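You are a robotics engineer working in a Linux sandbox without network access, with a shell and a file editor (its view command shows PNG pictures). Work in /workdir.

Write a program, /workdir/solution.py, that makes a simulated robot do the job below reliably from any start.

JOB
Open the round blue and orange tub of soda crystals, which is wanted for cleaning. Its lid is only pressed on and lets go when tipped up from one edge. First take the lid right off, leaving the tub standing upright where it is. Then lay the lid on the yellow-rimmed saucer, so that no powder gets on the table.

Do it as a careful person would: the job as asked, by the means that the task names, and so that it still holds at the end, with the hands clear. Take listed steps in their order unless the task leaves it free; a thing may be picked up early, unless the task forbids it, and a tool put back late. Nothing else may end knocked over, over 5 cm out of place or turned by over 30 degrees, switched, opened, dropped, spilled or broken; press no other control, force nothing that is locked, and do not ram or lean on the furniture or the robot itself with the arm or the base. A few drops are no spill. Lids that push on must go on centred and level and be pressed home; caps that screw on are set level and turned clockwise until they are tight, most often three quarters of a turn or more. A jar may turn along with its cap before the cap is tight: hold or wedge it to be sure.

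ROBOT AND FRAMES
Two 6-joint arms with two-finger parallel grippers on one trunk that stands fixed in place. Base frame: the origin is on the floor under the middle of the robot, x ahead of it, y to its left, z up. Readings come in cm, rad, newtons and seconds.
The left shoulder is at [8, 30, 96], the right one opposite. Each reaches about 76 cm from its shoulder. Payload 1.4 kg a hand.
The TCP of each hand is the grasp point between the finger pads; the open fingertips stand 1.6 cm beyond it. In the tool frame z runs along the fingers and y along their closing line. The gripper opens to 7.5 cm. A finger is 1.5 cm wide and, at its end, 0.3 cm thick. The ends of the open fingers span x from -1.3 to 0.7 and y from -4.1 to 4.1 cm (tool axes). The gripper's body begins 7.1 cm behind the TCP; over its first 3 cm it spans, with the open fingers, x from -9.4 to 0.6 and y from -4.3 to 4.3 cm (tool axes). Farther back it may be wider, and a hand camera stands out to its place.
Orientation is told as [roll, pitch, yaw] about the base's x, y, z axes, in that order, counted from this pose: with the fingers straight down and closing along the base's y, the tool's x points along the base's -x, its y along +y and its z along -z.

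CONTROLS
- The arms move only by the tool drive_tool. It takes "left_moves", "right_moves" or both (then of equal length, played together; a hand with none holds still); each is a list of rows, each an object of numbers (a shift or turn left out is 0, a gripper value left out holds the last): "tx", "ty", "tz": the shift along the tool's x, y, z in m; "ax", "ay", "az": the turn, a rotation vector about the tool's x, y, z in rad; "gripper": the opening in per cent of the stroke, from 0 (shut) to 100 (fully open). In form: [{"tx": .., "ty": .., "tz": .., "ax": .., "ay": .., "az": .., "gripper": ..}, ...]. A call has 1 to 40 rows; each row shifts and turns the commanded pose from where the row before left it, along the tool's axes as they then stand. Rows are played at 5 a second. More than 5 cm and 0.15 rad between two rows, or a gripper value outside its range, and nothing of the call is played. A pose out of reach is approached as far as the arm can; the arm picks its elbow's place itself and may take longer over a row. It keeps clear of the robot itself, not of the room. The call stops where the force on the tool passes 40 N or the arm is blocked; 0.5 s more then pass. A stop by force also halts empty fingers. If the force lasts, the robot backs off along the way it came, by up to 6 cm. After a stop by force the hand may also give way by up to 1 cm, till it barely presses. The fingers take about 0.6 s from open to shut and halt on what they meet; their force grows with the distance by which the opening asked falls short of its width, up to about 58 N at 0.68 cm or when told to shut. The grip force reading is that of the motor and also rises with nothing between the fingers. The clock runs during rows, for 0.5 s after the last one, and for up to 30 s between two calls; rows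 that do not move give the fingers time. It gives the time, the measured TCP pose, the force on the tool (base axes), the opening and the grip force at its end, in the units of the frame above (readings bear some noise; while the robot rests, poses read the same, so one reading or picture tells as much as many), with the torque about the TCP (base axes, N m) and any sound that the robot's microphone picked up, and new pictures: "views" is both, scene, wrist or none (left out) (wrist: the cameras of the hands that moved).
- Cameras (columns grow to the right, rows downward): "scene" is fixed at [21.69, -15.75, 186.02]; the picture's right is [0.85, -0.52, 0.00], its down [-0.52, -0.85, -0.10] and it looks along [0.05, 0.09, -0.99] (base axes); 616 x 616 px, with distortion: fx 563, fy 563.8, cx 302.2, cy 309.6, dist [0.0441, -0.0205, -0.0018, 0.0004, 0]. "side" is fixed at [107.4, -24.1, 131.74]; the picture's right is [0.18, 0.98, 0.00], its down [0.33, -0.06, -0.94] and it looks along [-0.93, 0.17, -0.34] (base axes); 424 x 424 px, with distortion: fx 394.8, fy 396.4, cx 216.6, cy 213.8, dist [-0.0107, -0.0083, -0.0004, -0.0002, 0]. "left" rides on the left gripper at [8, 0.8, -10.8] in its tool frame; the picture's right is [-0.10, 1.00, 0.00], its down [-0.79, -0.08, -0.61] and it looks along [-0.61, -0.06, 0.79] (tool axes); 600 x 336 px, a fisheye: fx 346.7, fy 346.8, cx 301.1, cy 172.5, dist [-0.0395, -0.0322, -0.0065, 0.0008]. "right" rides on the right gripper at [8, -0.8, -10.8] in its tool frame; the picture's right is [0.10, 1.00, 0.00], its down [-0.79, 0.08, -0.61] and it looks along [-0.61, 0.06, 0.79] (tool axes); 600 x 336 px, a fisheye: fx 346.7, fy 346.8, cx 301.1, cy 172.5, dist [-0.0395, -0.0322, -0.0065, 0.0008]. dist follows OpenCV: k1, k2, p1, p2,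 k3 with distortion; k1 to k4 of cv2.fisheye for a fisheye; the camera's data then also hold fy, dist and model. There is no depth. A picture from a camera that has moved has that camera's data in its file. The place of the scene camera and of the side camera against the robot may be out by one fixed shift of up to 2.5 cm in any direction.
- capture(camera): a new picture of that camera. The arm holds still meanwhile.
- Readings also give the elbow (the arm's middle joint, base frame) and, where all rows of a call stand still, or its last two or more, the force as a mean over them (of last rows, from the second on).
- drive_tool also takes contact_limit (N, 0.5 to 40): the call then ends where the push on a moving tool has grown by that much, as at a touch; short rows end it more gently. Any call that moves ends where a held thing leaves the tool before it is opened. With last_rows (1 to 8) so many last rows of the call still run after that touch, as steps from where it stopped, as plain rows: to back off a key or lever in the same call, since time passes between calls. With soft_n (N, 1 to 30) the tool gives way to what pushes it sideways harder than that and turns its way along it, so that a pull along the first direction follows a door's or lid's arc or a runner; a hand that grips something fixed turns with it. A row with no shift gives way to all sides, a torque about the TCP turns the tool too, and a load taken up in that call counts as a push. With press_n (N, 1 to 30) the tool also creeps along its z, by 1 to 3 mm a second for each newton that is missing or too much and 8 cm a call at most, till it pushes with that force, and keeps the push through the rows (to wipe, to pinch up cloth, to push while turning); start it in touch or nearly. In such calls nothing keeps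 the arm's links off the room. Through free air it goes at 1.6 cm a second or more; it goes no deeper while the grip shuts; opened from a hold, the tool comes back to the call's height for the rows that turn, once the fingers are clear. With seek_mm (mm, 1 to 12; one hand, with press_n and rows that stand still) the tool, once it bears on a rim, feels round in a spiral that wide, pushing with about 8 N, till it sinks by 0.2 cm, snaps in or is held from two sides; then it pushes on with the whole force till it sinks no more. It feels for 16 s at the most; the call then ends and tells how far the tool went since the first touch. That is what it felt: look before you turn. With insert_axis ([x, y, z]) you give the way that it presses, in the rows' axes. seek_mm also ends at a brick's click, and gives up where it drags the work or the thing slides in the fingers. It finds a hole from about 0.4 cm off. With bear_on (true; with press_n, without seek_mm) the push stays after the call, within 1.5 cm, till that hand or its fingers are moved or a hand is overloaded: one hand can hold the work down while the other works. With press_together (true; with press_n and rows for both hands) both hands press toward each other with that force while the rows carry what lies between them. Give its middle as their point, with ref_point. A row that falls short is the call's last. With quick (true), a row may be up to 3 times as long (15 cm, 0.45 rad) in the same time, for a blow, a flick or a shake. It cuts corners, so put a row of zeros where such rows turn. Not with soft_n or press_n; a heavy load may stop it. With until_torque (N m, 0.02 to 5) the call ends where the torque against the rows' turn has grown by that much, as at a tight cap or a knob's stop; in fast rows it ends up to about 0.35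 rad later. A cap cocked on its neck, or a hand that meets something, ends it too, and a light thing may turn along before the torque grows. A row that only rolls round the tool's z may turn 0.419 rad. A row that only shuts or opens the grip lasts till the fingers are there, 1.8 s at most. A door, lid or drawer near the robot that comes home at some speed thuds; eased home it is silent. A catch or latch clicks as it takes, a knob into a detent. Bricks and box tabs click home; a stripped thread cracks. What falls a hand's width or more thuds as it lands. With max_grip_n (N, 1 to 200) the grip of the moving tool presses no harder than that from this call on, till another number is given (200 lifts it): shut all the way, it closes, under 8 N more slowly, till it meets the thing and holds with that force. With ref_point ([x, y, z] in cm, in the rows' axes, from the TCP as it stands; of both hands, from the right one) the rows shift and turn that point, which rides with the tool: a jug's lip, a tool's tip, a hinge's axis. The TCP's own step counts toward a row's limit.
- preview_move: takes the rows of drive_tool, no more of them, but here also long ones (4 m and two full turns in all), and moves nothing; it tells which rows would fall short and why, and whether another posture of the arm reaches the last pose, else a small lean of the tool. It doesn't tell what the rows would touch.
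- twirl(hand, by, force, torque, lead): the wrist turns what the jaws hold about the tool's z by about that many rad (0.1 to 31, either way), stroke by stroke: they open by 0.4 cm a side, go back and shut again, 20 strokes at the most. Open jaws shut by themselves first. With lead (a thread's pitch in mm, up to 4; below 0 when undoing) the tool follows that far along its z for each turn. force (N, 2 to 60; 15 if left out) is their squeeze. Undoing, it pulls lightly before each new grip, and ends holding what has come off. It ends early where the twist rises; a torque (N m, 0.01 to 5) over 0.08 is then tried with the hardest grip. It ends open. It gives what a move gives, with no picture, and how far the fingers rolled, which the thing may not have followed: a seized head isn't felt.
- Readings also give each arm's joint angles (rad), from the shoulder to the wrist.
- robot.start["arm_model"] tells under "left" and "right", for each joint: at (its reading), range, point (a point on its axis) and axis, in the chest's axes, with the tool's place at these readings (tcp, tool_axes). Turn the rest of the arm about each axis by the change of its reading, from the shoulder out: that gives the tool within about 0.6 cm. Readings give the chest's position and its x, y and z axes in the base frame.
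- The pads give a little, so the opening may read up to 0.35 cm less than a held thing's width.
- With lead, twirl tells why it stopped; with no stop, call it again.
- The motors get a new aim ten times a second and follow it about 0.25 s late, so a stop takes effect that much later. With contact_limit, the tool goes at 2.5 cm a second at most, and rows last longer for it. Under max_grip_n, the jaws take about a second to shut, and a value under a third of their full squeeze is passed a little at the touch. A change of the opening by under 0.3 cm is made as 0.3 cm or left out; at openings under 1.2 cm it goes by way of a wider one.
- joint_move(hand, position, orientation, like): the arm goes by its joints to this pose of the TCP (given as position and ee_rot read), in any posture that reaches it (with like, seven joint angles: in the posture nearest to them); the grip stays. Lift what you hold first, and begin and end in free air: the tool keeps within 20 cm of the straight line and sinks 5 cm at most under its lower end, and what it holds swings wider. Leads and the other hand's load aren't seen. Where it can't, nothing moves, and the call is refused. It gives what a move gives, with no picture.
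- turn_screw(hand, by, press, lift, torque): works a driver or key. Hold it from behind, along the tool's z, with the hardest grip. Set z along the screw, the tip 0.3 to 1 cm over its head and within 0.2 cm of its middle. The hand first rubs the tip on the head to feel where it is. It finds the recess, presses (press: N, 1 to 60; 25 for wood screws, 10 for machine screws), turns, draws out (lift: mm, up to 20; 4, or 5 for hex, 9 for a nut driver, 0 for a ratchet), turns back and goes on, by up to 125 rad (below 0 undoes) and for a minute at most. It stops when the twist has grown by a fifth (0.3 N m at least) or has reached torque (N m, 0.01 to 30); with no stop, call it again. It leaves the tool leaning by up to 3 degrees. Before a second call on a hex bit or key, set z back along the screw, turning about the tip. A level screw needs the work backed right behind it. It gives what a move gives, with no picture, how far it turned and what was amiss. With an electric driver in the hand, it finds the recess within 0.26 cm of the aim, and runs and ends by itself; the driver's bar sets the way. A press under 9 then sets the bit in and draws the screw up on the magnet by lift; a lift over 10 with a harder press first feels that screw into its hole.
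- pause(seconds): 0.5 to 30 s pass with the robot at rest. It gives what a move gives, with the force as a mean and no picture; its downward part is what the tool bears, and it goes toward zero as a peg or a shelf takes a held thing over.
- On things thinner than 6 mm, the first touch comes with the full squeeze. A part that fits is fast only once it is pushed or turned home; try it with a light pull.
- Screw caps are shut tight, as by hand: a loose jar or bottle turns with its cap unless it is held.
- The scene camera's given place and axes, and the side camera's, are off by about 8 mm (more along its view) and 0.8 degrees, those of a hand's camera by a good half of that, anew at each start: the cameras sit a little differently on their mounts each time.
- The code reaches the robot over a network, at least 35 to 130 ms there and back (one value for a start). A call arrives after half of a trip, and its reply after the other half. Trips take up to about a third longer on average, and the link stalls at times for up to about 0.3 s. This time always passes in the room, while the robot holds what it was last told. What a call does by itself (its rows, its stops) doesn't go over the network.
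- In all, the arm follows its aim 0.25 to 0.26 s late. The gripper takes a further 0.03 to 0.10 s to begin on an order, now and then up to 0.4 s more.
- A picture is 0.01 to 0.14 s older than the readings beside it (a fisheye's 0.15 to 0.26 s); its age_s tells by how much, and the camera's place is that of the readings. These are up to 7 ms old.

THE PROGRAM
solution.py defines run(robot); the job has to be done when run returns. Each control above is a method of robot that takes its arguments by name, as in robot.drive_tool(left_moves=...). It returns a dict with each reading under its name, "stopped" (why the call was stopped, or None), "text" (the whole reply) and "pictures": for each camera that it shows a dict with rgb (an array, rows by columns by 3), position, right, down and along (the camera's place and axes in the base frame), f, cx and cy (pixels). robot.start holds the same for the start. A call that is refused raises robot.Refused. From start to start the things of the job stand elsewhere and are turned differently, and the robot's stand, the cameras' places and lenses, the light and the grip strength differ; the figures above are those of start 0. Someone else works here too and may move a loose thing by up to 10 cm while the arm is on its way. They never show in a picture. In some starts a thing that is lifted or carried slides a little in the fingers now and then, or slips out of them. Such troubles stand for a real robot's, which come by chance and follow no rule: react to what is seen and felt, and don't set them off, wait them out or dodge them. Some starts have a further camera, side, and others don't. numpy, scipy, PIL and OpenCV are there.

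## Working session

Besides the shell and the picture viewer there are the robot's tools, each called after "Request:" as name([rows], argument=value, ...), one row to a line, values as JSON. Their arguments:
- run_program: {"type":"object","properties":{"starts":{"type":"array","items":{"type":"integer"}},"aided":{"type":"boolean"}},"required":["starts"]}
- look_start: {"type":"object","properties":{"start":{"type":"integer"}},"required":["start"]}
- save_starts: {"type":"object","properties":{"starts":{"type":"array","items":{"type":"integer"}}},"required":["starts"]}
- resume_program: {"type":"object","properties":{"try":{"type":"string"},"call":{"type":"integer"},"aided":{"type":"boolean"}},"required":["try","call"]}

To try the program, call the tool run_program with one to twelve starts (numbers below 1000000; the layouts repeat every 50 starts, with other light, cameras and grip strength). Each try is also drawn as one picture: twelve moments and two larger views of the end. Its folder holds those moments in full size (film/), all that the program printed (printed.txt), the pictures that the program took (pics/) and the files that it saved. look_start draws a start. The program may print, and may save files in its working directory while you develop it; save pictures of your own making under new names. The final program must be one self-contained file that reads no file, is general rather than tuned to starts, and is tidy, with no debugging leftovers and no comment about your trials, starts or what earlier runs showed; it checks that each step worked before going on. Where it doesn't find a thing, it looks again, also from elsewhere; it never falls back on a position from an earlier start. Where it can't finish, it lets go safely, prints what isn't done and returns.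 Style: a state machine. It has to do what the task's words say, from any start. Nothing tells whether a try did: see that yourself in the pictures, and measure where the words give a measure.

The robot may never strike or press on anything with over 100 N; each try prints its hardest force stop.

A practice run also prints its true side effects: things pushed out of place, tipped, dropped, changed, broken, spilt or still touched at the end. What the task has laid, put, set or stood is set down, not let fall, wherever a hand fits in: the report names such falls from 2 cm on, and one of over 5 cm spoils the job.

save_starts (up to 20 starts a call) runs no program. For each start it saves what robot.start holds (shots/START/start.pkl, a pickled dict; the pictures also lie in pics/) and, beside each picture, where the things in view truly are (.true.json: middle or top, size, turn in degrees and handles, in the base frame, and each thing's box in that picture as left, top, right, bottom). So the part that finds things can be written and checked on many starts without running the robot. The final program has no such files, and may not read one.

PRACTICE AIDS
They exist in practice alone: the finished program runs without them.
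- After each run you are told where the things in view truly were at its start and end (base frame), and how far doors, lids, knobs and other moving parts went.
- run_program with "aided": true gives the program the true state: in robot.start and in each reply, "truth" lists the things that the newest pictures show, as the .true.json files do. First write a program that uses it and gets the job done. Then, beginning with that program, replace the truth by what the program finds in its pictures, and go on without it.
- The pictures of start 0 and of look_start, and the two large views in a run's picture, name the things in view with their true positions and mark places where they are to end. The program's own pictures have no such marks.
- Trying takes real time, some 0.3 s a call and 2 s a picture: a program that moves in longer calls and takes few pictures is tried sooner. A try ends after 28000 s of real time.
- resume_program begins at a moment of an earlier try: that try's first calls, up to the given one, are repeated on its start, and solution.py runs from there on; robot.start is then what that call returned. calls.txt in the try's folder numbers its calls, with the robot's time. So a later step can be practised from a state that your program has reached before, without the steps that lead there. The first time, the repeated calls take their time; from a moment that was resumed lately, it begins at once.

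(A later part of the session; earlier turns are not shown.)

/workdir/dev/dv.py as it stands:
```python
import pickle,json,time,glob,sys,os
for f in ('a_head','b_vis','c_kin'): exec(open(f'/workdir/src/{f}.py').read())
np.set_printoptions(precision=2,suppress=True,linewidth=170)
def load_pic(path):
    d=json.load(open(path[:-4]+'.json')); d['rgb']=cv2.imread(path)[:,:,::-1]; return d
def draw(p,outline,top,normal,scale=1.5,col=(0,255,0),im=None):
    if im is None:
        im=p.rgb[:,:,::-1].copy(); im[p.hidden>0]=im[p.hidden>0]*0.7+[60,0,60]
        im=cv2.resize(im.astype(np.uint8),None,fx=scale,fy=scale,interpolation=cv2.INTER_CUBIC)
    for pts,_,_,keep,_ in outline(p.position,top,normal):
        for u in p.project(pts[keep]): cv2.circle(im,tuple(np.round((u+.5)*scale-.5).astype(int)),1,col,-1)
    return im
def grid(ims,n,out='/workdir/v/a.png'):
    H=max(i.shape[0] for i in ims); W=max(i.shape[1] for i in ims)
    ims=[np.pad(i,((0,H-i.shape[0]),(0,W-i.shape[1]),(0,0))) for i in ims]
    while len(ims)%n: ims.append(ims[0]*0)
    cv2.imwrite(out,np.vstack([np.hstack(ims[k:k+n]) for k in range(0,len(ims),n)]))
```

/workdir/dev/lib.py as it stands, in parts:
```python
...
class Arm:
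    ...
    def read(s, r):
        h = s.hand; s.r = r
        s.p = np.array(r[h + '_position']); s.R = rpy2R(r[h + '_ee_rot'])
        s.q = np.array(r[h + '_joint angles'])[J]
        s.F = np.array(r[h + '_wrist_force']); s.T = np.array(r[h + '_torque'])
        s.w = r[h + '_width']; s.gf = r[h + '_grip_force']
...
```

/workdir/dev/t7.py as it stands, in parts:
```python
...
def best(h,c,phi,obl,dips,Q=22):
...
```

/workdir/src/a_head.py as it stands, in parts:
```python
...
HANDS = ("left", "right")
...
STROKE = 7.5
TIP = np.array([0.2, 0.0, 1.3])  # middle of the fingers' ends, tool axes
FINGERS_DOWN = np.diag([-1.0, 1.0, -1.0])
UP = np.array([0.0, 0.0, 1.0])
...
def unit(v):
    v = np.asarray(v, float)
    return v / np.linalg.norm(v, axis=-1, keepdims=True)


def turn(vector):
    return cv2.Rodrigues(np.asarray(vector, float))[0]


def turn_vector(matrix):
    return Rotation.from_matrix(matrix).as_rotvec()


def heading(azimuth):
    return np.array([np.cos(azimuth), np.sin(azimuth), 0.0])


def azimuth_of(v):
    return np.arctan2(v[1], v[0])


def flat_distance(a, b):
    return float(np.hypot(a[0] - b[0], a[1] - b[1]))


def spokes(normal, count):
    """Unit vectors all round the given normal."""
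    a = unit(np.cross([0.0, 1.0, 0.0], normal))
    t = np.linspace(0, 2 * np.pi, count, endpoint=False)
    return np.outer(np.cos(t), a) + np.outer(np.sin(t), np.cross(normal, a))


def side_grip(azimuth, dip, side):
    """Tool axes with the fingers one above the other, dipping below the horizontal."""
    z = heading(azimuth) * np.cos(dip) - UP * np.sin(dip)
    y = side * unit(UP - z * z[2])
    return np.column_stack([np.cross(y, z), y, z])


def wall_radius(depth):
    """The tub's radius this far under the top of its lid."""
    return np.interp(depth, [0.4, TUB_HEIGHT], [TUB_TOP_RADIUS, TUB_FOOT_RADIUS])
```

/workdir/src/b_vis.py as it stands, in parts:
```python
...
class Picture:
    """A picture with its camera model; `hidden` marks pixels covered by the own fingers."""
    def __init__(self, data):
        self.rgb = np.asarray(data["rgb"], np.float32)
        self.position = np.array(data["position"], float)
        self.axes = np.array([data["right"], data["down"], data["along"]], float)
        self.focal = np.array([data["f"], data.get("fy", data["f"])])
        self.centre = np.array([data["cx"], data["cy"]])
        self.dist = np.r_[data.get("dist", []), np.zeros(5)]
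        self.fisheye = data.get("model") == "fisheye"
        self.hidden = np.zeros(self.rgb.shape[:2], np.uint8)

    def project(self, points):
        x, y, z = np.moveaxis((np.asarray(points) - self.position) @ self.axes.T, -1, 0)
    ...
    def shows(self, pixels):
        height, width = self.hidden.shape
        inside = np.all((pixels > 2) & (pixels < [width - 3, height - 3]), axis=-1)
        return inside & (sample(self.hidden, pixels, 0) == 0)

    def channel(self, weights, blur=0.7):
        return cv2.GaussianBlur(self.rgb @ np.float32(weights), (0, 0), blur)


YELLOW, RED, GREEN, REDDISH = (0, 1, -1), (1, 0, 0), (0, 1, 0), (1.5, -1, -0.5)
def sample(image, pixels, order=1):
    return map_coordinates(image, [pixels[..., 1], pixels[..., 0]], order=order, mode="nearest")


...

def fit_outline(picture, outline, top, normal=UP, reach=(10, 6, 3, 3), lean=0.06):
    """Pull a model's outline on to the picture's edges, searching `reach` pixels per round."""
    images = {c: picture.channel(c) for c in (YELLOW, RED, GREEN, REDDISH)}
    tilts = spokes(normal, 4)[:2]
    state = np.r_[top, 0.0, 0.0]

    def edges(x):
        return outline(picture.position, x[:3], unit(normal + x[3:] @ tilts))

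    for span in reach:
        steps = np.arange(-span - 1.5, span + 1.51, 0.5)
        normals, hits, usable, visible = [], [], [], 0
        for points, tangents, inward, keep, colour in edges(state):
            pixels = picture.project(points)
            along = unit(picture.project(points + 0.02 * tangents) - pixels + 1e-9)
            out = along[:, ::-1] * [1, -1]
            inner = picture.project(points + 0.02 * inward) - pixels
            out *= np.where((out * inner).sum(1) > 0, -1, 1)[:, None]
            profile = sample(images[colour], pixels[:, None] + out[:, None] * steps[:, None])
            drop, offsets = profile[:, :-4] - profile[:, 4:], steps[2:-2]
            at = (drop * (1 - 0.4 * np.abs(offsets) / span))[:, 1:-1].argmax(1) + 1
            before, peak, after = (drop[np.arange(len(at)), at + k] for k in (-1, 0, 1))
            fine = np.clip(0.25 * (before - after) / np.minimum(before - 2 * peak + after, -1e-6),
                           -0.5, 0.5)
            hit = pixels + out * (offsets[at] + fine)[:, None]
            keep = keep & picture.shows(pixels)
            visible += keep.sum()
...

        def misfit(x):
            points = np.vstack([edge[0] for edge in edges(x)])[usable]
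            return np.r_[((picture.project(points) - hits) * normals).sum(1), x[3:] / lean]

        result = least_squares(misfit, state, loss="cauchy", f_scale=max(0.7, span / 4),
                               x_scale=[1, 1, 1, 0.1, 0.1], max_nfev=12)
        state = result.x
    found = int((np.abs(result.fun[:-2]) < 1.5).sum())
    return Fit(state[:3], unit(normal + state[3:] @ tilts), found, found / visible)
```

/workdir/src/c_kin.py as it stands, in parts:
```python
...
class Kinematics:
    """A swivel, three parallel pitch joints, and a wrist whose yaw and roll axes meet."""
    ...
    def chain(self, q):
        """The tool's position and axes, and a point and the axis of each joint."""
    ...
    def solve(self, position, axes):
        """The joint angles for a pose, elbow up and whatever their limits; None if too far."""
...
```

View /workdir/v/a.png

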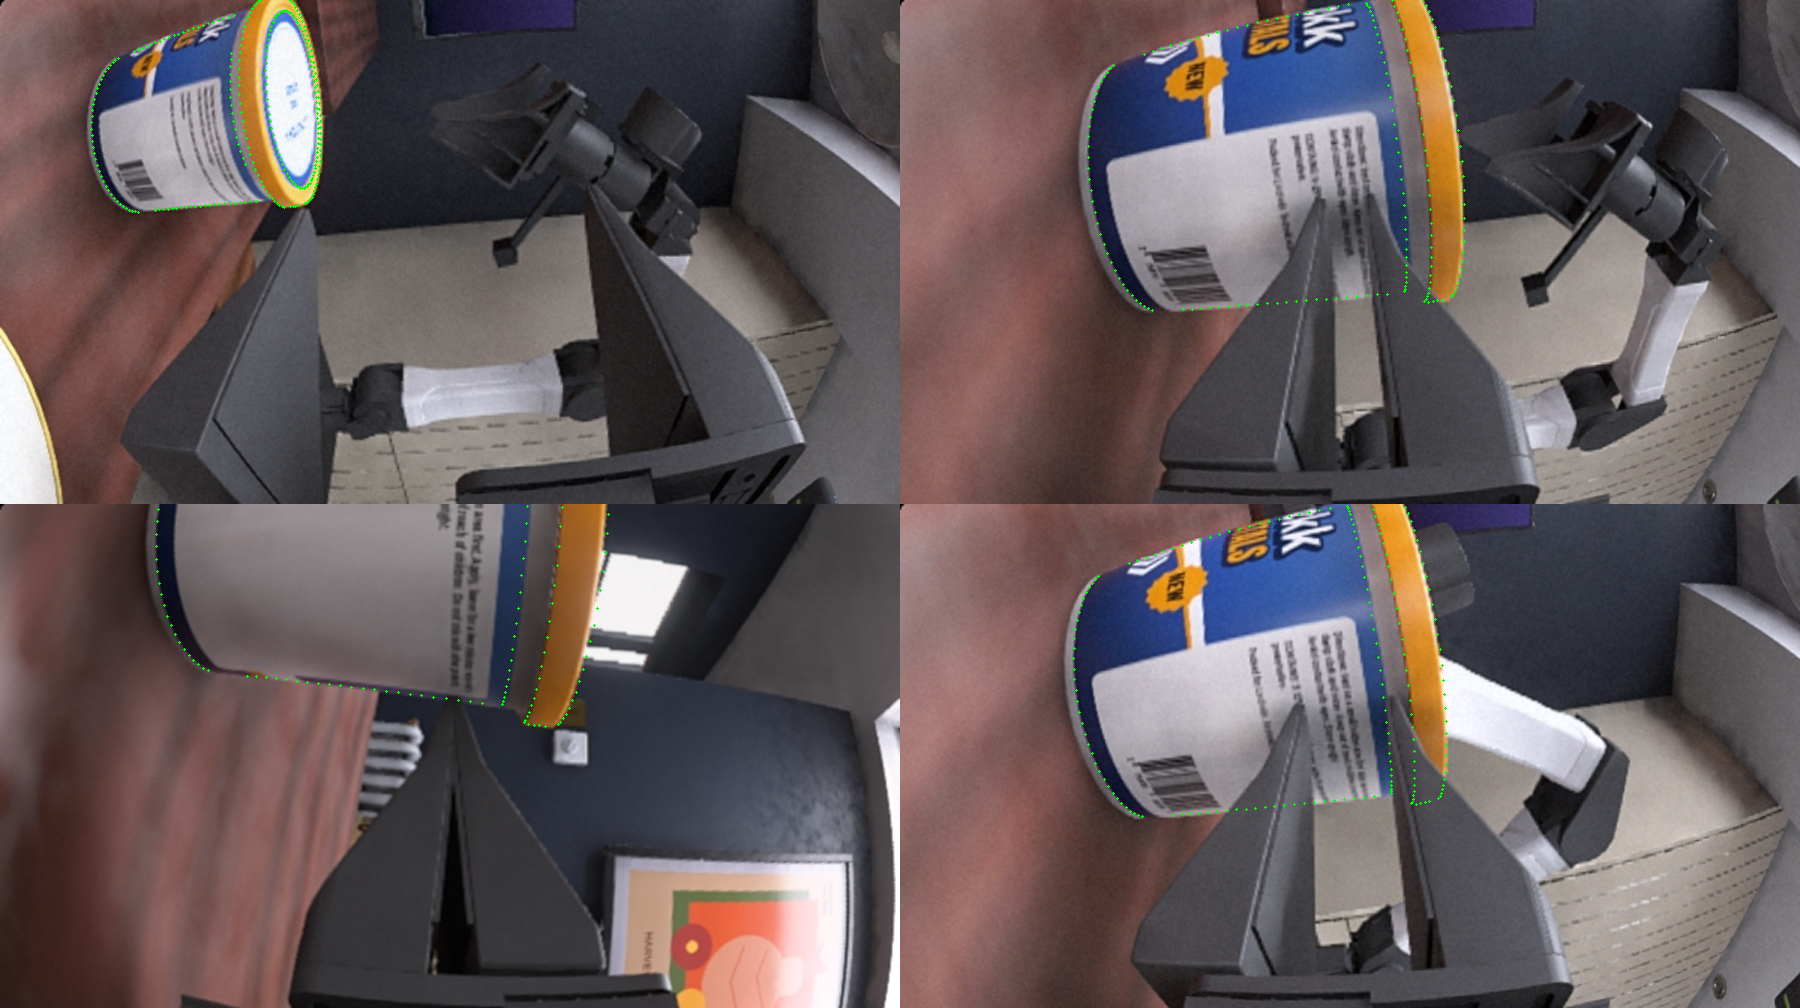

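```bash
cd /workdir && python3 - <<'E'
s=open('src/a_head.py').read()
s=s.replace('''TIP = np.array([0.2, 0.0, 1.3])  # middle of the fingers' ends, tool axes
''','''TIP = np.array([-0.15, 0.0, 1.55])  # middle of the fingers' ends, tool axes
TIP_HALF_WIDTH = 0.6
# A finger's outline in the hand camera's view, tool axes, y counted from its pad.
FINGER = np.array([[0.6, 2.24, -5.0], [0.6, 1.55, -3.3], [0.6, 0.76, -1.5], [0.6, 0.26, 1.1],
                   [0.47, 0.15, 1.53], [0.47, 0.0, 1.53], [-0.79, 0.0, 1.3], [-2.55, 0.0, -1.0],
                   [-3.78, 0.0, -3.0]])
# Balls (tool axes, radius) that stand for the gripper's body, its camera and its motor.
HULL = np.array([[x, y, z, 0.3] for x in (0.4, -9.2) for y in (-4, 4) for z in (-7.3, -10)]
                + [[8, 0, -10.8, 2.4], [-4.4, 0, -13, 3], [-4.4, 0, -18, 3], [*TIP, 1]])
''')
open('src/a_head.py','w').write(s)
s=open('src/b_vis.py').read()
s=s.replace('''def fit_outline(picture, outline, top, normal=UP, reach=(10, 6, 3, 3), lean=0.06):
    """Pull a model's outline on to the picture's edges, searching `reach` pixels per round."""
    images = {c: picture.channel(c) for c in (YELLOW, RED, GREEN, REDDISH)}
''','''def contrast(picture, outline, top, normal, shifts):
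    """How well the picture's colours agree with an outline, for each of its shifts."""
    total, count = 0.0, 0
    for points, _, inward, keep, colour in outline(picture.position, top, normal):
        points, inward = points[keep][::2] + shifts[:, None], 0.35 * inward[keep][::2]
        inner, outer = picture.project(points + inward), picture.project(points - inward)
        step = sample(picture.channel(colour), inner, 0) - sample(picture.channel(colour), outer, 0)
        total += (np.tanh(step / 40) * (picture.shows(inner) & picture.shows(outer))).sum(1)
        count += len(inward)
    return total / max(count, 1)


def search(picture, outline, top, normal, span):
    """The place within `span` of a guess where an outline suits the picture best."""
    along = unit(top - picture.position)
    across = np.arange(-span, span + 0.01, 0.4)
    grid = np.stack(np.meshgrid(across, across, across[1::3]), -1).reshape(-1, 3)
    shifts = grid @ np.vstack([spokes(along, 4)[:2], along])
    shifts = shifts[np.abs(shifts[:, 2]) < 4.5]
    return top + shifts[contrast(picture, outline, top, normal, shifts).argmax()]


def fit_outline(picture, outline, top, normal=UP, reach=(14, 8, 4, 3), slack=1.0, lean=0.06):
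    """Pull a model's outline on to the picture's edges, searching `reach` pixels per round."""
''')
s=s.replace("sample(images[colour], pixels[:, None] + out[:, None] * steps[:, None])","sample(picture.channel(colour), pixels[:, None] + out[:, None] * steps[:, None])")
s=s.replace("""            return np.r_[((picture.project(points) - hits) * normals).sum(1), x[3:] / lean]
""","""            return np.r_[((picture.project(points) - hits) * normals).sum(1),
                         (x[:3] - top) / slack, x[3:] / lean]
""")
s=s.replace("result.fun[:-2]","result.fun[:-5]")
s=s.replace('''        self.hidden = np.zeros(self.rgb.shape[:2], np.uint8)
''','''        self.hidden = np.zeros(self.rgb.shape[:2], np.uint8)
        self.channels = {}
''')
s=s.replace('''    def channel(self, weights, blur=0.7):
        return cv2.GaussianBlur(self.rgb @ np.float32(weights), (0, 0), blur)
''','''    def channel(self, weights):
        if weights not in self.channels:
            self.channels[weights] = cv2.GaussianBlur(self.rgb @ np.float32(weights), (0, 0), 0.7)
        return self.channels[weights]

    def hide(self, points):
        hull = cv2.convexHull(np.int32(self.project(points)))
        cv2.fillConvexPoly(self.hidden, hull, 1)
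        cv2.polylines(self.hidden, [hull], True, 1, 7)
''')
s+='''

def finger_match(picture, position, axes, width, shifts):
    """How well the fingers' outline lies on edges if the camera is shifted so (tool axes)."""
    steps = np.diff(FINGER, axis=0)
    counts = np.ceil(np.linalg.norm(steps, axis=1) * 1.5 + 1).astype(int)
    points = np.vstack([a + np.outer((np.arange(n) + 0.5) / n, step)
                        for a, step, n in zip(FINGER, steps, counts)]) + [0, width / 2, 0]
    points, tangents = (np.vstack([v, v * [1, -1, 1]]) @ axes.T
                        for v in (points, np.repeat(unit(steps), counts, axis=0)))
    points = points + position
    along = unit(picture.project(points + 0.02 * tangents) - picture.project(points))
    pixels = picture.project(points - (shifts @ axes.T)[:, None])
    edge = 0.0
    for colour in (RED, GREEN):
        gy, gx = np.gradient(cv2.GaussianBlur(np.sqrt(picture.channel(colour)), (0, 0), 0.8))
        edge += np.abs(sample(gx, pixels) * along[:, 1] - sample(gy, pixels) * along[:, 0])
    return (edge / (edge + 0.6)).mean(1)
'''
open('src/b_vis.py','w').write(s)
E
cat > dev/t9.py <<'E'
exec(open('dev/dv.py').read())
def calib(views):
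    d=np.zeros(3)
    p,pos,R,w=views[0]; A=p.axes@R
    for step,n in ((0.08,19),(0.025,4)):
        a=np.arange(-n,n+1)*step
        D=d+np.stack(np.meshgrid(a,a,a[1::2]),-1).reshape(-1,3)@A
        s=sum(finger_match(*v,D) for v in views); d=D[s.argmax()]
    return d,s.max()
res=[]
for i in range(36):
    s=pickle.load(open(f'shots/{i}/start.pkl','rb'))
    for h in HANDS:
        R=Rotation.from_euler('xyz',s[h+'_ee_rot']).as_matrix()@FINGERS_DOWN; t0=time.time()
        v=(Picture(s['pictures'][h]),np.array(s[h+'_position']),R,s[h+'_width'])
        d,sc=calib([v]); res.append((sc,i,h,d,v))
res.sort(key=lambda r:r[0]); print(time.time()-t0)
D=np.array([r[3] for r in res]); print(D.mean(0),D.std(0),np.abs(D).max(0))
ims=[]
for sc,i,h,d,(p,pos,R,w) in res[:9]:
    print(sc,i,h,d)
    im=cv2.resize((255*(p.rgb[80:280,100:500,::-1]/255)**.7).astype(np.uint8),None,fx=1.5,fy=1.5)
    for m in (1,-1):
        u=p.project(pos+((FINGER+[0,w/2,0])*[1,m,1]-d)@R.T); cv2.polylines(im,[np.int32((u-[100,80]+.5)*1.5)],False,(0,0,255))
    ims.append(im)
grid(ims,3)
E
time python3 dev/t9.py
```

```text
0.7275769710540771
[-0.08 -0.01  0.01] [0.45 0.32 0.43] [1.19 1.08 0.97]
0.5933829153877092 2 right [-0.97 -0.68  0.41]
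0.5999264300326791 26 left [-0.01 -0.11  0.28]
0.6052757588389539 26 right [-0.78  0.24  0.29]
0.6160891303350944 19 right [ 0.32 -0.35 -0.16]
0.6364628406780569 21 right [-0.38  0.31  0.73]
0.6369995961901466 32 right [-1.   -0.41  0.97]
0.6414793120532359 13 right [-0.58  0.11  0.45]
0.6470025474330637 20 right [-0.34 -0.21 -0.02]
0.6503183636341535 32 left [ 0.4  -0.09 -0.07]
real	0m44.002s
user	0m40.146s
sys	0m3.821s
```

View /workdir/v/a.png

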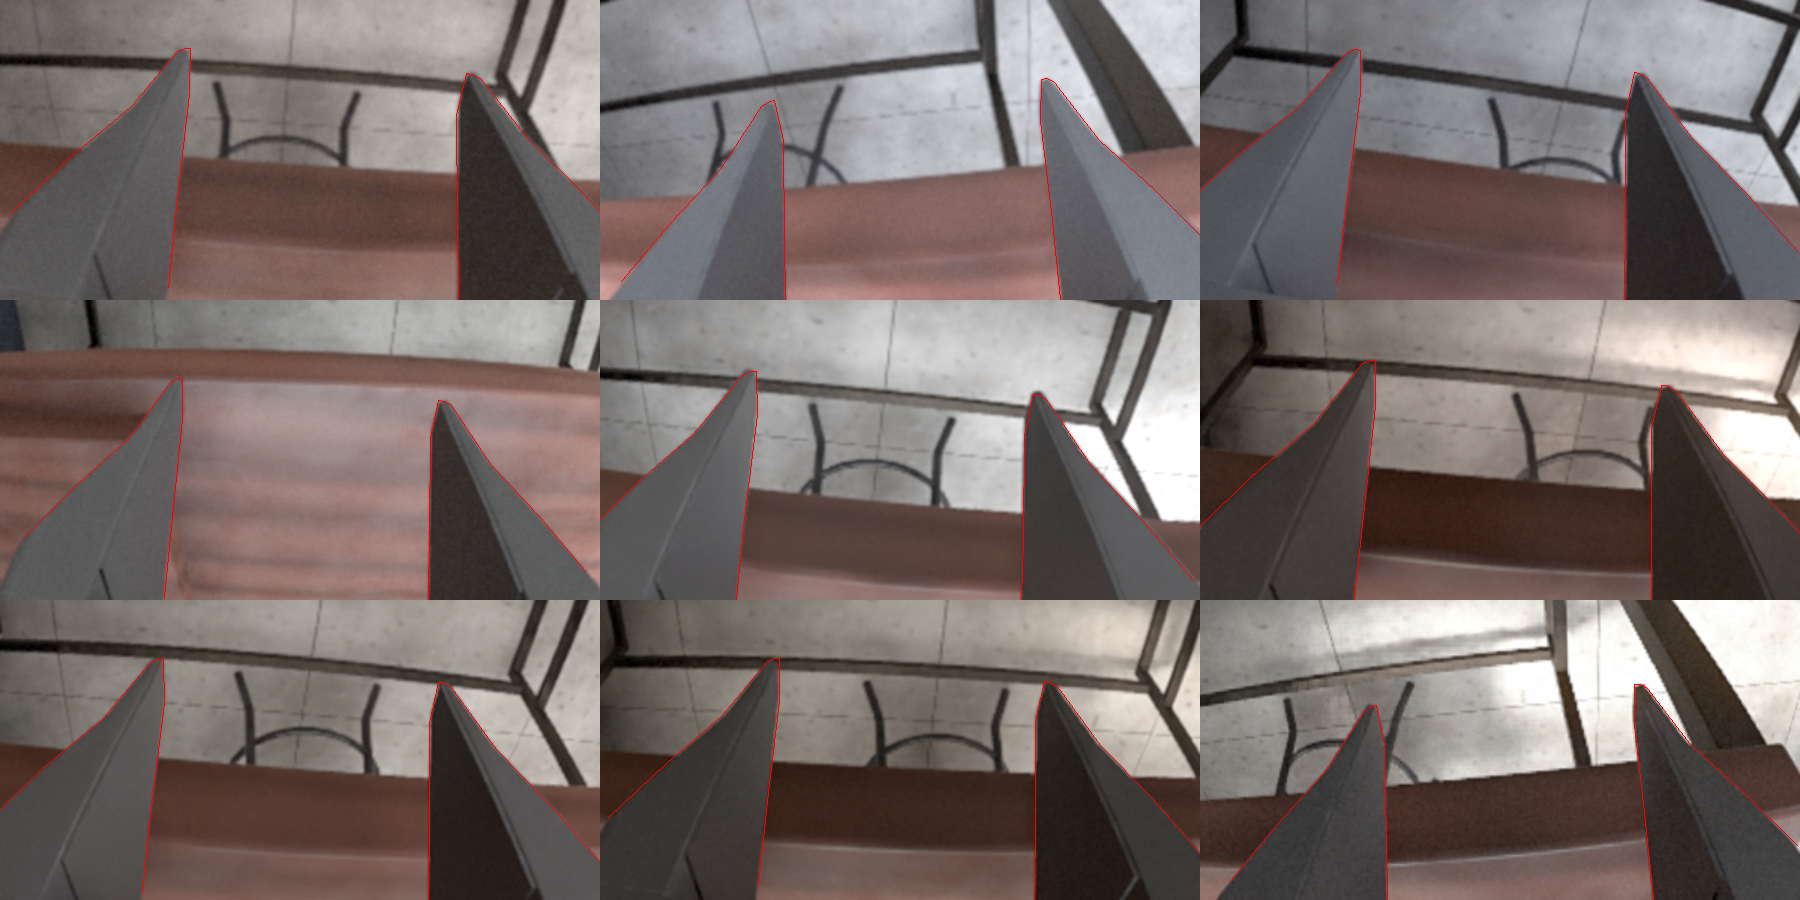

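```bash
cd /workdir && cat >> src/c_kin.py <<'E'

    def balls(self, q):
        """Centres and radii of balls that stand for the hand and the forearm."""
        position, tool, points, _ = self.chain(q)
        forearm = np.linspace(points[3], points[2], 4)
        return np.vstack([position + HULL[:, :3] @ tool.T, forearm]), np.r_[HULL[:, 3], [3.3] * 4]

    def lowest(self, q):
        centres, radii = self.balls(q)
        return (centres[:, 2] - radii).min()


class Setback(Exception):
    """A step did not work out."""


class Arm:
    """One arm: its readings, its aim, and what its camera has told about its errors."""

    def __init__(self, robot, hand):
        self.robot, self.hand = robot, hand
        self.kin = Kinematics(robot.start, hand)
        self.read(robot.start)
        self.aim = self.q
        self.lean = np.eye(3)  # turns true directions into those of the readings
        self.mount = np.zeros(3)  # the camera's true place against its given one, tool axes
        self.finger_views = []
        self.calibrate(Picture(robot.start["pictures"][hand]))

    def read(self, reply):
        self.position = np.array(reply[f"{self.hand}_position"])
        self.axes = Rotation.from_euler("xyz", reply[f"{self.hand}_ee_rot"]).as_matrix() @ FINGERS_DOWN
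        self.tip = self.position + self.axes @ TIP
        self.q = np.array(reply[f"{self.hand}_joint angles"])[JOINTS]
        self.width = reply[f"{self.hand}_width"]

    def calibrate(self, picture):
        """Place the camera on its mount by where it sees the open fingers."""
        self.finger_views.append((picture, self.position, self.axes, self.width))
        self.mount = np.zeros(3)
        for step, count in ((0.08, 19), (0.025, 4)):
            line = np.arange(-count, count + 1) * step
            grid = np.stack(np.meshgrid(line, line, line[1::2]), -1).reshape(-1, 3)
            shifts = self.mount + grid @ picture.axes @ self.axes
            self.mount = shifts[sum(finger_match(*v, shifts) for v in self.finger_views).argmax()]

    def picture(self):
        data = self.robot.capture(camera=self.hand)["pictures"][self.hand]
        if self.width > STROKE - 0.5 and len(self.finger_views) < 2:
            self.calibrate(Picture(data))
        picture = Picture(data)
        picture.position += self.axes @ self.mount
        finger = np.vstack([FINGER, [[0.8, 2.4, -7], [-9, 0, -7]]]) + [0, self.width / 2, 0]
        body = np.array([[x, y, z] for x in (1.5, -9) for y in (-6, 6) for z in (-6.6, -9)])
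        for part in (finger, finger * [1, -1, 1], body):
            picture.hide(self.position + part @ self.axes.T)
        return picture

    def apparent(self, point):
        return self.tip + self.lean @ (point - self.tip)

    def actual(self, point):
        return self.tip + self.lean.T @ (point - self.tip)

    def angles(self, tip, axes):
        """The joint readings at which the fingertips are at `tip` and the tool truly has `axes`."""
        axes = self.lean @ axes
        q = self.kin.solve(tip - axes @ TIP, axes)
        if q is None or np.any(q < self.kin.low - 0.05) or np.any(q > self.kin.high + 0.05):
            raise Setback(f"the {self.hand} arm does not reach")
        return q

    def straight(self, tip, axes):
        """Aims that take the fingertips along a line, keeping the present lead over the joints."""
        here = self.lean.T @ self.axes
        swing, lead = turn_vector(axes @ here.T), self.aim - self.angles(self.tip, here)
        parts = np.linspace(0, 1, int(np.linalg.norm(tip - self.tip) / 2) + 2)[1:]
        return [lead + self.angles(self.tip + f * (tip - self.tip), turn(f * swing) @ here)
                for f in parts]

    def overhead(self, goal, floor):
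        """Aims that lead to `goal` with the whole hand above `floor` on the way."""
        path, start = [self.aim], self.kin.pose(self.aim)
        for rise in np.arange(1.5, floor - self.kin.lowest(self.aim) + 1.5, 1.5):
            q = self.kin.solve(start[0] + rise * UP, start[1])
            if q is None or np.any(q < self.kin.low + 0.03) or np.any(q > self.kin.high - 0.03):
                break
            path.append(q)
        for q in np.linspace(path[-1], goal, 14)[:-1]:
            while self.kin.lowest(q) < floor and q[1] > self.kin.low[1] + 0.1:
                q[1] -= 0.01
            path.append(q)
        return path + [goal]

    def course(self, path, pace):
        """A path cut fine, and how many rows it takes to get to each of its points."""
        path = np.clip([self.aim, *path], self.kin.low + 0.01, self.kin.high - 0.01)
        fine = np.vstack([self.aim, *(np.linspace(a, b, 4)[1:] for a, b in zip(path, path[1:]))])
        poses = [self.kin.pose(q) for q in fine]
        steps = [max(np.linalg.norm(b[0] - a[0]) / pace,
                     np.linalg.norm(turn_vector(b[1] @ a[1].T)) / 0.11, 1e-6)
                 for a, b in zip(poses, poses[1:])]
        return fine, np.r_[0, np.cumsum(steps)]

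    def rows(self, aims, width):
        poses, rows = [self.kin.pose(q) for q in (self.aim, *aims)], []
        for (a, axes), (b, then) in zip(poses, poses[1:]):
            step = np.r_[axes.T @ (b - a) / 100, turn_vector(axes.T @ then)]
            rows.append(dict(zip(("tx", "ty", "tz", "ax", "ay", "az"), step.tolist())))
            if width is not None:
                rows[-1]["gripper"] = float(np.clip(100 * width / STROKE, 0, 100))
        return rows


class Arms:
    """Both arms, driven alone or together along paths of joint angles."""

    def __init__(self, robot):
        self.robot = robot
        self.both = [Arm(robot, hand) for hand in HANDS]

    def drive(self, paths, widths=None, pace=3.5, rest=1, **options):
        courses = {arm: arm.course(path, pace) for arm, path in paths.items()}
        count = max(int(np.ceil(rows[-1])) for _, rows in courses.values())
        parts = np.r_[np.linspace(0, 1, max(count, 1) + 1)[1:], [1] * rest]
        for chunk in np.array_split(parts, (len(parts) + 39) // 40):
            moves = {}
            for arm, (fine, rows) in courses.items():
                aims = np.column_stack([np.interp(chunk * rows[-1], rows, joint) for joint in fine.T])
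                moves[f"{arm.hand}_moves"] = arm.rows(aims, (widths or {}).get(arm))
                arm.aim = aims[-1]
            reply = self.robot.drive_tool(**moves, **options)
            for arm in self.both:
                arm.read(reply)
                if reply["stopped"]:
                    arm.aim = arm.q
            if reply["stopped"]:
                raise Setback(reply["stopped"])

    def settle(self, poses, tolerance=0.2, **options):
        """Bring the fingertips to their poses, making up for sag and friction."""
        for _ in range(4):
            self.drive({arm: arm.straight(*pose) for arm, pose in poses.items()}, **options)
            poses = {arm: pose for arm, pose in poses.items()
                     if np.linalg.norm((arm.tip - pose[0]) * [0.6, 0.6, 1]) > tolerance}
            if not poses:
                return

    def grip(self, arm, width, **options):
        self.drive({arm: []}, {arm: width}, **options)
E
cat > src/d_plan.py <<'E'


# ---------------------------------------------------------------- planning

SQUEEZE = 20.0
PRY_DEPTH, PRY_WIDTH, PRY_LEAN = 2.7, 1.3, np.radians(6.5)
PINCH_DEPTH, PINCH_WIDTH = 0.4, 2.8
LAY_DIP = np.radians(18)
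STANDOFF = 2.5
PARKED = np.array([0.0, -0.15, 1.65, 1.0, np.pi / 2, 0.0])


@dataclass
class Approach:
    """How a hand comes at the tub: the way it pushes, its axes, and how far under the lid's top."""
    arm: Arm
    inward: np.ndarray
    axes: np.ndarray
    depth: float

    def pose(self, top, gap=0.0, rise=0.0):
        corner = self.axes[:, 0] * TIP_HALF_WIDTH * np.clip(8 * self.inward @ self.axes[:, 0], -1, 1)
        touch = top - (wall_radius(self.depth) + gap) * self.inward + (rise - self.depth) * UP
        return touch - corner, self.axes

    def lookout(self, top):
        """A pose above all things from which the hand's camera has the whole tub in view."""
        ahead, aside = (unit(self.axes[:, k] * [1, 1, 0]) for k in (2, 0))
        return top - 10.5 * ahead + 2 * aside + (9.5 + 17 * min(self.axes[2, 2], 0.1)) * UP, self.axes


@dataclass
class Layout:
    """The top of the tub's lid, the middle of the saucer's rim, and other things near by."""
    tub: np.ndarray
    saucer: np.ndarray
    others: list

    def clearance(self, centres, radii):
        """The least room between these balls and the table, the things and the robot's trunk."""
        table = self.tub[2] - TUB_HEIGHT
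        rooms = [centres[:, 2] - table, np.maximum(centres[:, 0] - 15, centres[:, 2] - 103)]
        things = [(self.tub, LID_RADIUS, TUB_HEIGHT), (self.saucer, SAUCER_RADIUS + 2, SAUCER_HEIGHT),
                  *((other, 7.0, 5.5) for other in self.others)]
        for middle, radius, height in things:
            outside = np.linalg.norm(centres[:, :2] - middle[:2], axis=1) - radius
            rooms.append(np.maximum(outside, centres[:, 2] - table - height))
        return (np.array(rooms) - radii).min()


def hardship(arm, layout, poses, force=None):
    """How badly the poses suit an arm, the first being that of its work; inf if they can't be had."""
    kin, cost = arm.kin, 0.0
    for index, (tip, axes) in enumerate(poses):
        q = kin.solve(tip - axes @ TIP, axes)
        margin = kin.margin(q)
        if margin < 0:
            return np.inf
        if index == 0:
            centres, radii = kin.balls(q)
            body = np.linalg.norm(centres - tip, axis=1) > 1
            room = layout.clearance(centres[body], radii[body])
            if room < 0.5:
                return np.inf
            cost += 0.5 * max(2.5 - room, 0)
            if force is not None:
                give = kin.give(q, force)
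                margin = min(margin, kin.margin(q + give) + 0.1)
                cost += 25 * max(np.abs(give).max() - 0.14, 0)
        cost += 20 * max(0.3 - margin, 0) ** 2
    return cost


def pry_grips(azimuth):
    """Tool axes, and their drawbacks, with which only the lower finger meets the wall."""
    inward = heading(azimuth)
    for slant in np.radians(np.arange(-40, 41, 10)):
        for sway in np.radians([0, 8, 16] if slant else [0]):
            y = unit(UP - inward * np.tan(PRY_LEAN) + np.cross(UP, inward) * np.tan(sway) * np.sign(slant))
            z = heading(azimuth + slant)
            z = unit(z - UP * (z @ y) / y[2])
            for side in (1, -1):
                yield np.column_stack([np.cross(side * y, z), side * y, z]), slant ** 2 + 2 * sway


def brace_grips(azimuth):
    for slant in np.radians(np.arange(-50, 51, 12.5)):
        for dip in np.radians([12, 22, 32]):
            for side in (1, -1):
                yield side_grip(azimuth + slant, dip, side), 0.6 * slant ** 2 + abs(dip - 0.38)


def best_approach(arm, layout, azimuth, grips, force):
    best = np.inf, None
    for axes, cost in grips(azimuth):
        approach = Approach(arm, heading(azimuth), axes, PRY_DEPTH)
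        if cost < best[0]:
            poses = (approach.pose(layout.tub), approach.pose(layout.tub, STANDOFF),
                     approach.lookout(layout.tub))
            cost += hardship(arm, layout, poses, force * approach.inward)
        if cost < best[0]:
            best = cost, approach
    return best


def plan_clamp(arms, layout, force):
    """The prying and the bracing hand's approaches, from opposite sides of the tub."""
    best = np.inf, None, None
    for azimuth in np.radians(np.arange(-155, -24, 7.5)):
        sides = list(zip(arms, (azimuth, azimuth + np.pi)))
        for (prier, way), (bracer, counter) in (sides, sides[::-1]):
            cost, pry = best_approach(prier, layout, way, pry_grips, force)
            cost += 0.5 * (heading(way) @ unit(layout.saucer - layout.tub) > 0.3)
            if cost < best[0]:
                extra, brace = best_approach(bracer, layout, counter, brace_grips, force)
                if cost + extra < best[0]:
                    best = cost + extra, pry, brace
    if best[1] is None:
        raise Setback("the hands cannot get at the tub from two sides")
    return best


def laying_pose(saucer, axes, lid_offset, rise=0.0):
    """Where the fingertips are when the lid they hold hangs over the saucer's middle."""
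    return saucer - axes @ lid_offset + rise * UP, axes


def plan_lay(arm, layout, side, lid_offset):
    best = np.inf, None
    for azimuth in np.radians(np.arange(-120, 121, 10)):
        axes = side_grip(azimuth, LAY_DIP, side)
        poses = [laying_pose(layout.saucer, axes, lid_offset, rise) for rise in (1.0, 15.0)]
        cost = hardship(arm, layout, [*poses, (poses[0][0] - 5 * axes[:, 2], axes)])
        facing = heading(azimuth) @ unit(layout.saucer - layout.tub)
        cost += max(facing, 0) * max(34 - flat_distance(layout.saucer, layout.tub), 0) / 8
        if cost < best[0]:
            best = cost, axes
    return best


def plan_pinch(arms, layout):
    """The approach of the hand that is to take the lid by its rim and carry it."""
    best = np.inf, None
    for arm in arms:
        for side in (1, -1):
            laying, _ = plan_lay(arm, layout, side, np.array([0, 0, TUB_TOP_RADIUS]))
            for azimuth in np.radians(np.arange(-120, 121, 7.5)):
                pinch = Approach(arm, heading(azimuth), side_grip(azimuth, 0.04, side), PINCH_DEPTH)
                poses = pinch.pose(layout.tub), pinch.pose(layout.tub, 3.5), pinch.lookout(layout.tub)
                cost = laying + hardship(arm, layout, poses) + 0.1 * np.abs(arm.q[5] - (arm.kin.solve(poses[0][0], pinch.axes) if False else arm.q)[5])
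                if cost < best[0]:
                    best = cost, pinch
    if best[1] is None:
        raise Setback("no hand can take the lid to the saucer")
    return best
E
cat > dev/t10.py <<'E'
exec(open('dev/dv.py').read()); exec(open('src/d_plan.py').read())
class A: pass
def desc(a,lay,F=0):
    tip,R=a.pose(lay.tub); q=a.arm.kin.solve(tip-R@TIP,R); g=a.arm.kin.give(q,F*a.inward); c,r=a.arm.kin.balls(q); b=np.linalg.norm(c-tip,axis=1)>1
    return f"{a.arm.hand[0]} in {np.degrees(azimuth_of(a.inward)):4.0f} hd {np.degrees(azimuth_of(R[:,2])):4.0f} dip {-np.degrees(np.arcsin(R[2,2])):3.0f} s{R[2,1]:5.2f} m {a.arm.kin.margin(q):.2f} g {np.abs(g).max():.2f} rm {lay.clearance(c[b],r[b]):.1f}"
for i in (map(int,sys.argv[1:]) if sys.argv[1:] else range(36)):
    s=pickle.load(open(f'shots/{i}/start.pkl','rb'))
    t={x['name']:np.array(x['centre']) for x in json.load(open(f'shots/{i}/pics/000_scene.true.json'))['things']}
    arms=[]
    for h in HANDS:
        a=A(); a.hand=h; a.kin=Kinematics(s,h); a.q=PARKED; arms.append(a)
    lay=Layout(t['lid']+.5*UP,t['saucer']+UP,[t['ramekin']] if 'ramekin' in t else []); t0=time.time()
    try:
        c,p,b=plan_clamp(arms,lay,SQUEEZE); c2,n=plan_pinch(arms,lay)
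        print(f'{i:2d}',lay.tub[:2],f'{c:.1f}',desc(p,lay,SQUEEZE),'|',desc(b,lay,SQUEEZE),f'| {c2:.1f}',desc(n,lay)[:34],f'{time.time()-t0:.1f}s')
    except Setback as e: print(i,lay.tub,e)
E
time python3 dev/t10.py
```

```text
 0 [42.8 -0.7] 1.4 r in  107 hd   68 dip   0 s 0.98 m 0.25 g 0.11 rm 2.5 | l in  -72 hd  -72 dip  22 s-0.93 m 0.41 g 0.08 rm 5.8 | 0.5 l in  -60 hd  -60 dip   2 s-1.00 m 1.0s
 1 [ 47.8 -18.1] 0.8 l in -102 hd  -82 dip  -3 s 0.98 m 0.37 g 0.14 rm 2.1 | r in   78 hd   65 dip  32 s 0.85 m 0.36 g 0.12 rm 3.9 | 0.2 l in  -82 hd  -82 dip   2 s-1.00 m 1.2s
 2 [ 67.5 -23.2] 2.4 l in  -80 hd  -60 dip  -3 s 0.98 m 0.39 g 0.14 rm 1.4 | r in  100 hd   50 dip  12 s 0.98 m 0.26 g 0.16 rm 5.8 | 0.0 l in  -68 hd  -68 dip   2 s 1.00 m 1.0s
 3 [ 68.9 -20.8] 2.2 l in  -80 hd  -60 dip  -6 s 0.99 m 0.39 g 0.14 rm 0.9 | r in  100 hd   50 dip  12 s 0.98 m 0.29 g 0.16 rm 5.8 | 0.0 l in  -68 hd  -68 dip   2 s 1.00 m 1.1s
 4 [ 36.4 -20.1] 1.4 l in -118 hd  -97 dip  -3 s 0.98 m 0.25 g 0.14 rm 1.4 | r in   63 hd   50 dip  32 s 0.85 m 0.38 g 0.11 rm 4.0 | 0.0 l in  -90 hd  -90 dip   2 s-1.00 m 1.2s
 5 [ 46.1 -21.7] 0.5 l in -102 hd  -82 dip  -6 s 0.99 m 0.29 g 0.14 rm 2.2 | r in   78 hd   65 dip  32 s 0.85 m 0.34 g 0.12 rm 3.9 | 0.0 l in  -90 hd  -90 dip   2 s 1.00 m 0.8s
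 6 [67.5 12.7] 1.3 r in   78 hd   58 dip  -6 s-0.99 m 0.57 g 0.14 rm 2.4 | l in -102 hd  -53 dip  12 s-0.98 m 0.36 g 0.16 rm 5.8 | 0.0 r in    0 hd    0 dip   2 s 1.00 m 0.7s
 7 [ 51.2 -11.1] 1.1 l in  -95 hd  -75 dip  -3 s 0.98 m 0.29 g 0.14 rm 1.4 | r in   85 hd   60 dip  22 s 0.93 m 0.34 g 0.11 rm 5.6 | 0.0 l in  -75 hd  -75 dip   2 s-1.00 m 0.9s
 8 [ 52.5 -17.9] 0.5 l in  -88 hd  -68 dip  -6 s 0.99 m 0.30 g 0.14 rm 2.4 | r in   92 hd   68 dip  32 s 0.85 m 0.35 g 0.13 rm 5.1 | 0.0 r in   30 hd   30 dip   2 s 1.00 m 0.8s
 9 [ 53.3 -12. ] 0.9 l in -102 hd  -82 dip  -3 s 0.98 m 0.33 g 0.14 rm 1.9 | r in   78 hd   53 dip  22 s 0.93 m 0.42 g 0.11 rm 5.6 | 0.0 l in  -75 hd  -75 dip   2 s-1.00 m 0.8s
10 [ 61.1 -14.2] 0.8 l in  -88 hd  -68 dip  -3 s 0.98 m 0.55 g 0.14 rm 2.2 | r in   92 hd   55 dip  22 s 0.93 m 0.37 g 0.14 rm 3.2 | 0.0 l in  -75 hd  -75 dip   2 s-1.00 m 0.9s
11 [64.7 -3.2] 1.2 l in  -72 hd  -53 dip  -6 s 0.99 m 0.32 g 0.14 rm 2.4 | r in  107 hd   57 dip  22 s 0.93 m 0.48 g 0.16 rm 4.8 | 0.0 l in  -68 hd  -68 dip   2 s 1.00 m 0.9s
12 [ 49.5 -17. ] 0.8 l in -102 hd  -82 dip  -3 s 0.98 m 0.38 g 0.14 rm 2.1 | r in   78 hd   53 dip  22 s 0.93 m 0.33 g 0.10 rm 5.6 | 0.1 r in   38 hd   38 dip   2 s 1.00 m 0.9s
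13 [ 52.3 -12.6] 1.1 l in -102 hd  -82 dip  -3 s 0.98 m 0.35 g 0.14 rm 1.4 | r in   78 hd   53 dip  22 s 0.93 m 0.41 g 0.10 rm 3.3 | 0.0 l in  -75 hd  -75 dip   2 s-1.00 m 1.1s
14 [59.7 -5. ] 0.7 l in  -88 hd  -68 dip  -3 s 0.98 m 0.38 g 0.14 rm 2.1 | r in   92 hd   68 dip  22 s 0.93 m 0.34 g 0.14 rm 4.2 | 0.1 r in   -7 hd   -7 dip   2 s 1.00 m 0.9s
15 [ 51.9 -14.4] 0.7 l in  -95 hd  -75 dip  -3 s 0.98 m 0.36 g 0.14 rm 2.4 | r in   85 hd   60 dip  22 s 0.93 m 0.30 g 0.11 rm 5.6 | 0.0 l in  -75 hd  -75 dip   2 s-1.00 m 0.9s
16 [ 51.2 -13.6] 0.6 l in -102 hd  -82 dip  -3 s 0.98 m 0.37 g 0.14 rm 2.3 | r in   78 hd   53 dip  22 s 0.93 m 0.39 g 0.10 rm 5.6 | 0.0 l in  -75 hd  -75 dip   2 s-1.00 m 1.0s
17 [61.3 -6.9] 0.7 l in  -88 hd  -68 dip  -6 s-0.99 m 0.31 g 0.14 rm 1.7 | r in   92 hd   68 dip  22 s 0.93 m 0.32 g 0.14 rm 4.1 | 0.1 r in   -7 hd   -7 dip   2 s 1.00 m 1.0s
18 [54.3 -4.6] 0.7 l in -102 hd  -63 dip  -5 s-0.99 m 0.32 g 0.14 rm 2.2 | r in   78 hd   65 dip  22 s 0.93 m 0.38 g 0.11 rm 5.8 | 0.0 l in  -68 hd  -68 dip   2 s-1.00 m 0.9s
19 [60.  -8.4] 0.4 l in  -88 hd  -68 dip  -6 s 0.99 m 0.32 g 0.14 rm 2.2 | r in   92 hd   68 dip  22 s 0.93 m 0.30 g 0.14 rm 5.6 | 0.0 l in  -68 hd  -68 dip   2 s 1.00 m 1.0s
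20 [ 54.6 -16.8] 0.5 l in  -88 hd  -68 dip  -6 s 0.99 m 0.32 g 0.14 rm 2.4 | r in   92 hd   55 dip  22 s 0.93 m 0.33 g 0.13 rm 5.3 | 0.0 l in  -82 hd  -82 dip   2 s 1.00 m 0.9s
21 [ 72.1 -10.9] 2.3 l in  -88 hd  -68 dip  -3 s 0.98 m 0.38 g 0.16 rm 2.1 | r in   92 hd   42 dip  22 s 0.93 m 0.33 g 0.17 rm 4.8 | 0.0 l in  -68 hd  -68 dip   2 s 1.00 m 0.9s
22 [ 45.8 -10.9] 1.2 l in  -88 hd  -48 dip   0 s-0.98 m 0.24 g 0.11 rm 2.5 | r in   92 hd   80 dip  32 s 0.85 m 0.34 g 0.12 rm 5.1 | 0.0 l in  -75 hd  -75 dip   2 s-1.00 m 1.0s
23 [55.7 -9.3] 0.8 l in  -95 hd  -75 dip  -3 s 0.98 m 0.37 g 0.14 rm 2.0 | r in   85 hd   60 dip  22 s 0.93 m 0.37 g 0.12 rm 5.6 | 0.0 l in  -68 hd  -68 dip   2 s-1.00 m 0.9s
24 [ 38.2 -17.1] 0.9 l in -110 hd  -70 dip   0 s-0.98 m 0.31 g 0.12 rm 2.5 | r in   70 hd   45 dip  22 s 0.93 m 0.35 g 0.09 rm 4.4 | 0.0 l in  -82 hd  -82 dip   2 s-1.00 m 0.9s
25 [59.9 -7.1] 1.0 l in  -72 hd  -53 dip  -6 s 0.99 m 0.25 g 0.14 rm 2.4 | r in  107 hd   70 dip  22 s 0.93 m 0.29 g 0.15 rm 3.2 | 0.0 l in  -68 hd  -68 dip   2 s 1.00 m 1.1s
26 [ 62.7 -20.2] 1.1 l in  -88 hd  -68 dip  -3 s 0.98 m 0.62 g 0.14 rm 2.2 | r in   92 hd   55 dip  22 s 0.93 m 0.31 g 0.14 rm 2.2 | 0.0 l in  -82 hd  -82 dip   2 s 1.00 m 0.9s
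27 [ 54.1 -11.2] 0.7 l in  -95 hd  -75 dip  -6 s 0.99 m 0.24 g 0.14 rm 2.1 | r in   85 hd   60 dip  22 s 0.93 m 0.34 g 0.12 rm 5.6 | 0.0 l in  -75 hd  -75 dip   2 s 1.00 m 1.1s
28 [ 43.9 -15.5] 0.9 l in -118 hd  -77 dip   0 s-0.98 m 0.31 g 0.14 rm 2.3 | r in   63 hd   50 dip  22 s 0.93 m 0.37 g 0.07 rm 5.8 | 0.0 l in  -82 hd  -82 dip   2 s-1.00 m 0.8s
29 [ 57.7 -20.5] 0.5 l in  -95 hd  -75 dip  -6 s 0.99 m 0.51 g 0.14 rm 2.2 | r in   85 hd   47 dip  22 s 0.93 m 0.37 g 0.13 rm 5.3 | 0.0 l in  -82 hd  -82 dip   2 s 1.00 m 1.2s
30 [ 38.3 -19.8] 1.1 l in -110 hd  -90 dip  -3 s 0.98 m 0.25 g 0.14 rm 1.9 | r in   70 hd   58 dip  32 s 0.85 m 0.35 g 0.12 rm 5.1 | 0.0 l in  -90 hd  -90 dip   2 s-1.00 m 0.9s
31 [ 66.2 -12.2] 1.5 l in  -88 hd  -68 dip  -3 s 0.98 m 0.52 g 0.15 rm 2.1 | r in   92 hd   55 dip  22 s 0.93 m 0.40 g 0.15 rm 2.3 | 0.0 l in  -68 hd  -68 dip   2 s-1.00 m 0.9s
32 [ 53.7 -12.9] 0.6 l in  -95 hd  -75 dip  -6 s 0.99 m 0.26 g 0.14 rm 2.2 | r in   85 hd   60 dip  22 s 0.93 m 0.32 g 0.12 rm 5.6 | 0.0 l in  -75 hd  -75 dip   2 s 1.00 m 0.9s
33 [ 40.3 -11.7] 1.0 l in -125 hd  -85 dip   0 s-0.98 m 0.30 g 0.13 rm 2.3 | r in   55 hd   55 dip  22 s 0.93 m 0.39 g 0.08 rm 5.9 | 0.2 l in  -75 hd  -75 dip   2 s-1.00 m 0.6s
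34 [49.8  5.4] 1.3 r in   92 hd   72 dip  -1 s-0.96 m 0.32 g 0.13 rm 3.3 | l in  -88 hd  -63 dip  22 s-0.93 m 0.40 g 0.11 rm 5.6 | 0.0 l in  -53 hd  -52 dip   2 s-1.00 m 0.9s
35 [ 39.4 -16.4] 0.8 l in -110 hd  -90 dip  -1 s 0.96 m 0.36 g 0.13 rm 3.3 | r in   70 hd   45 dip  22 s 0.93 m 0.38 g 0.09 rm 5.4 | 0.1 l in  -82 hd  -82 dip   2 s-1.00 m 0.8s
real	0m34.172s
user	0m34.134s
sys	0m0.168s
```

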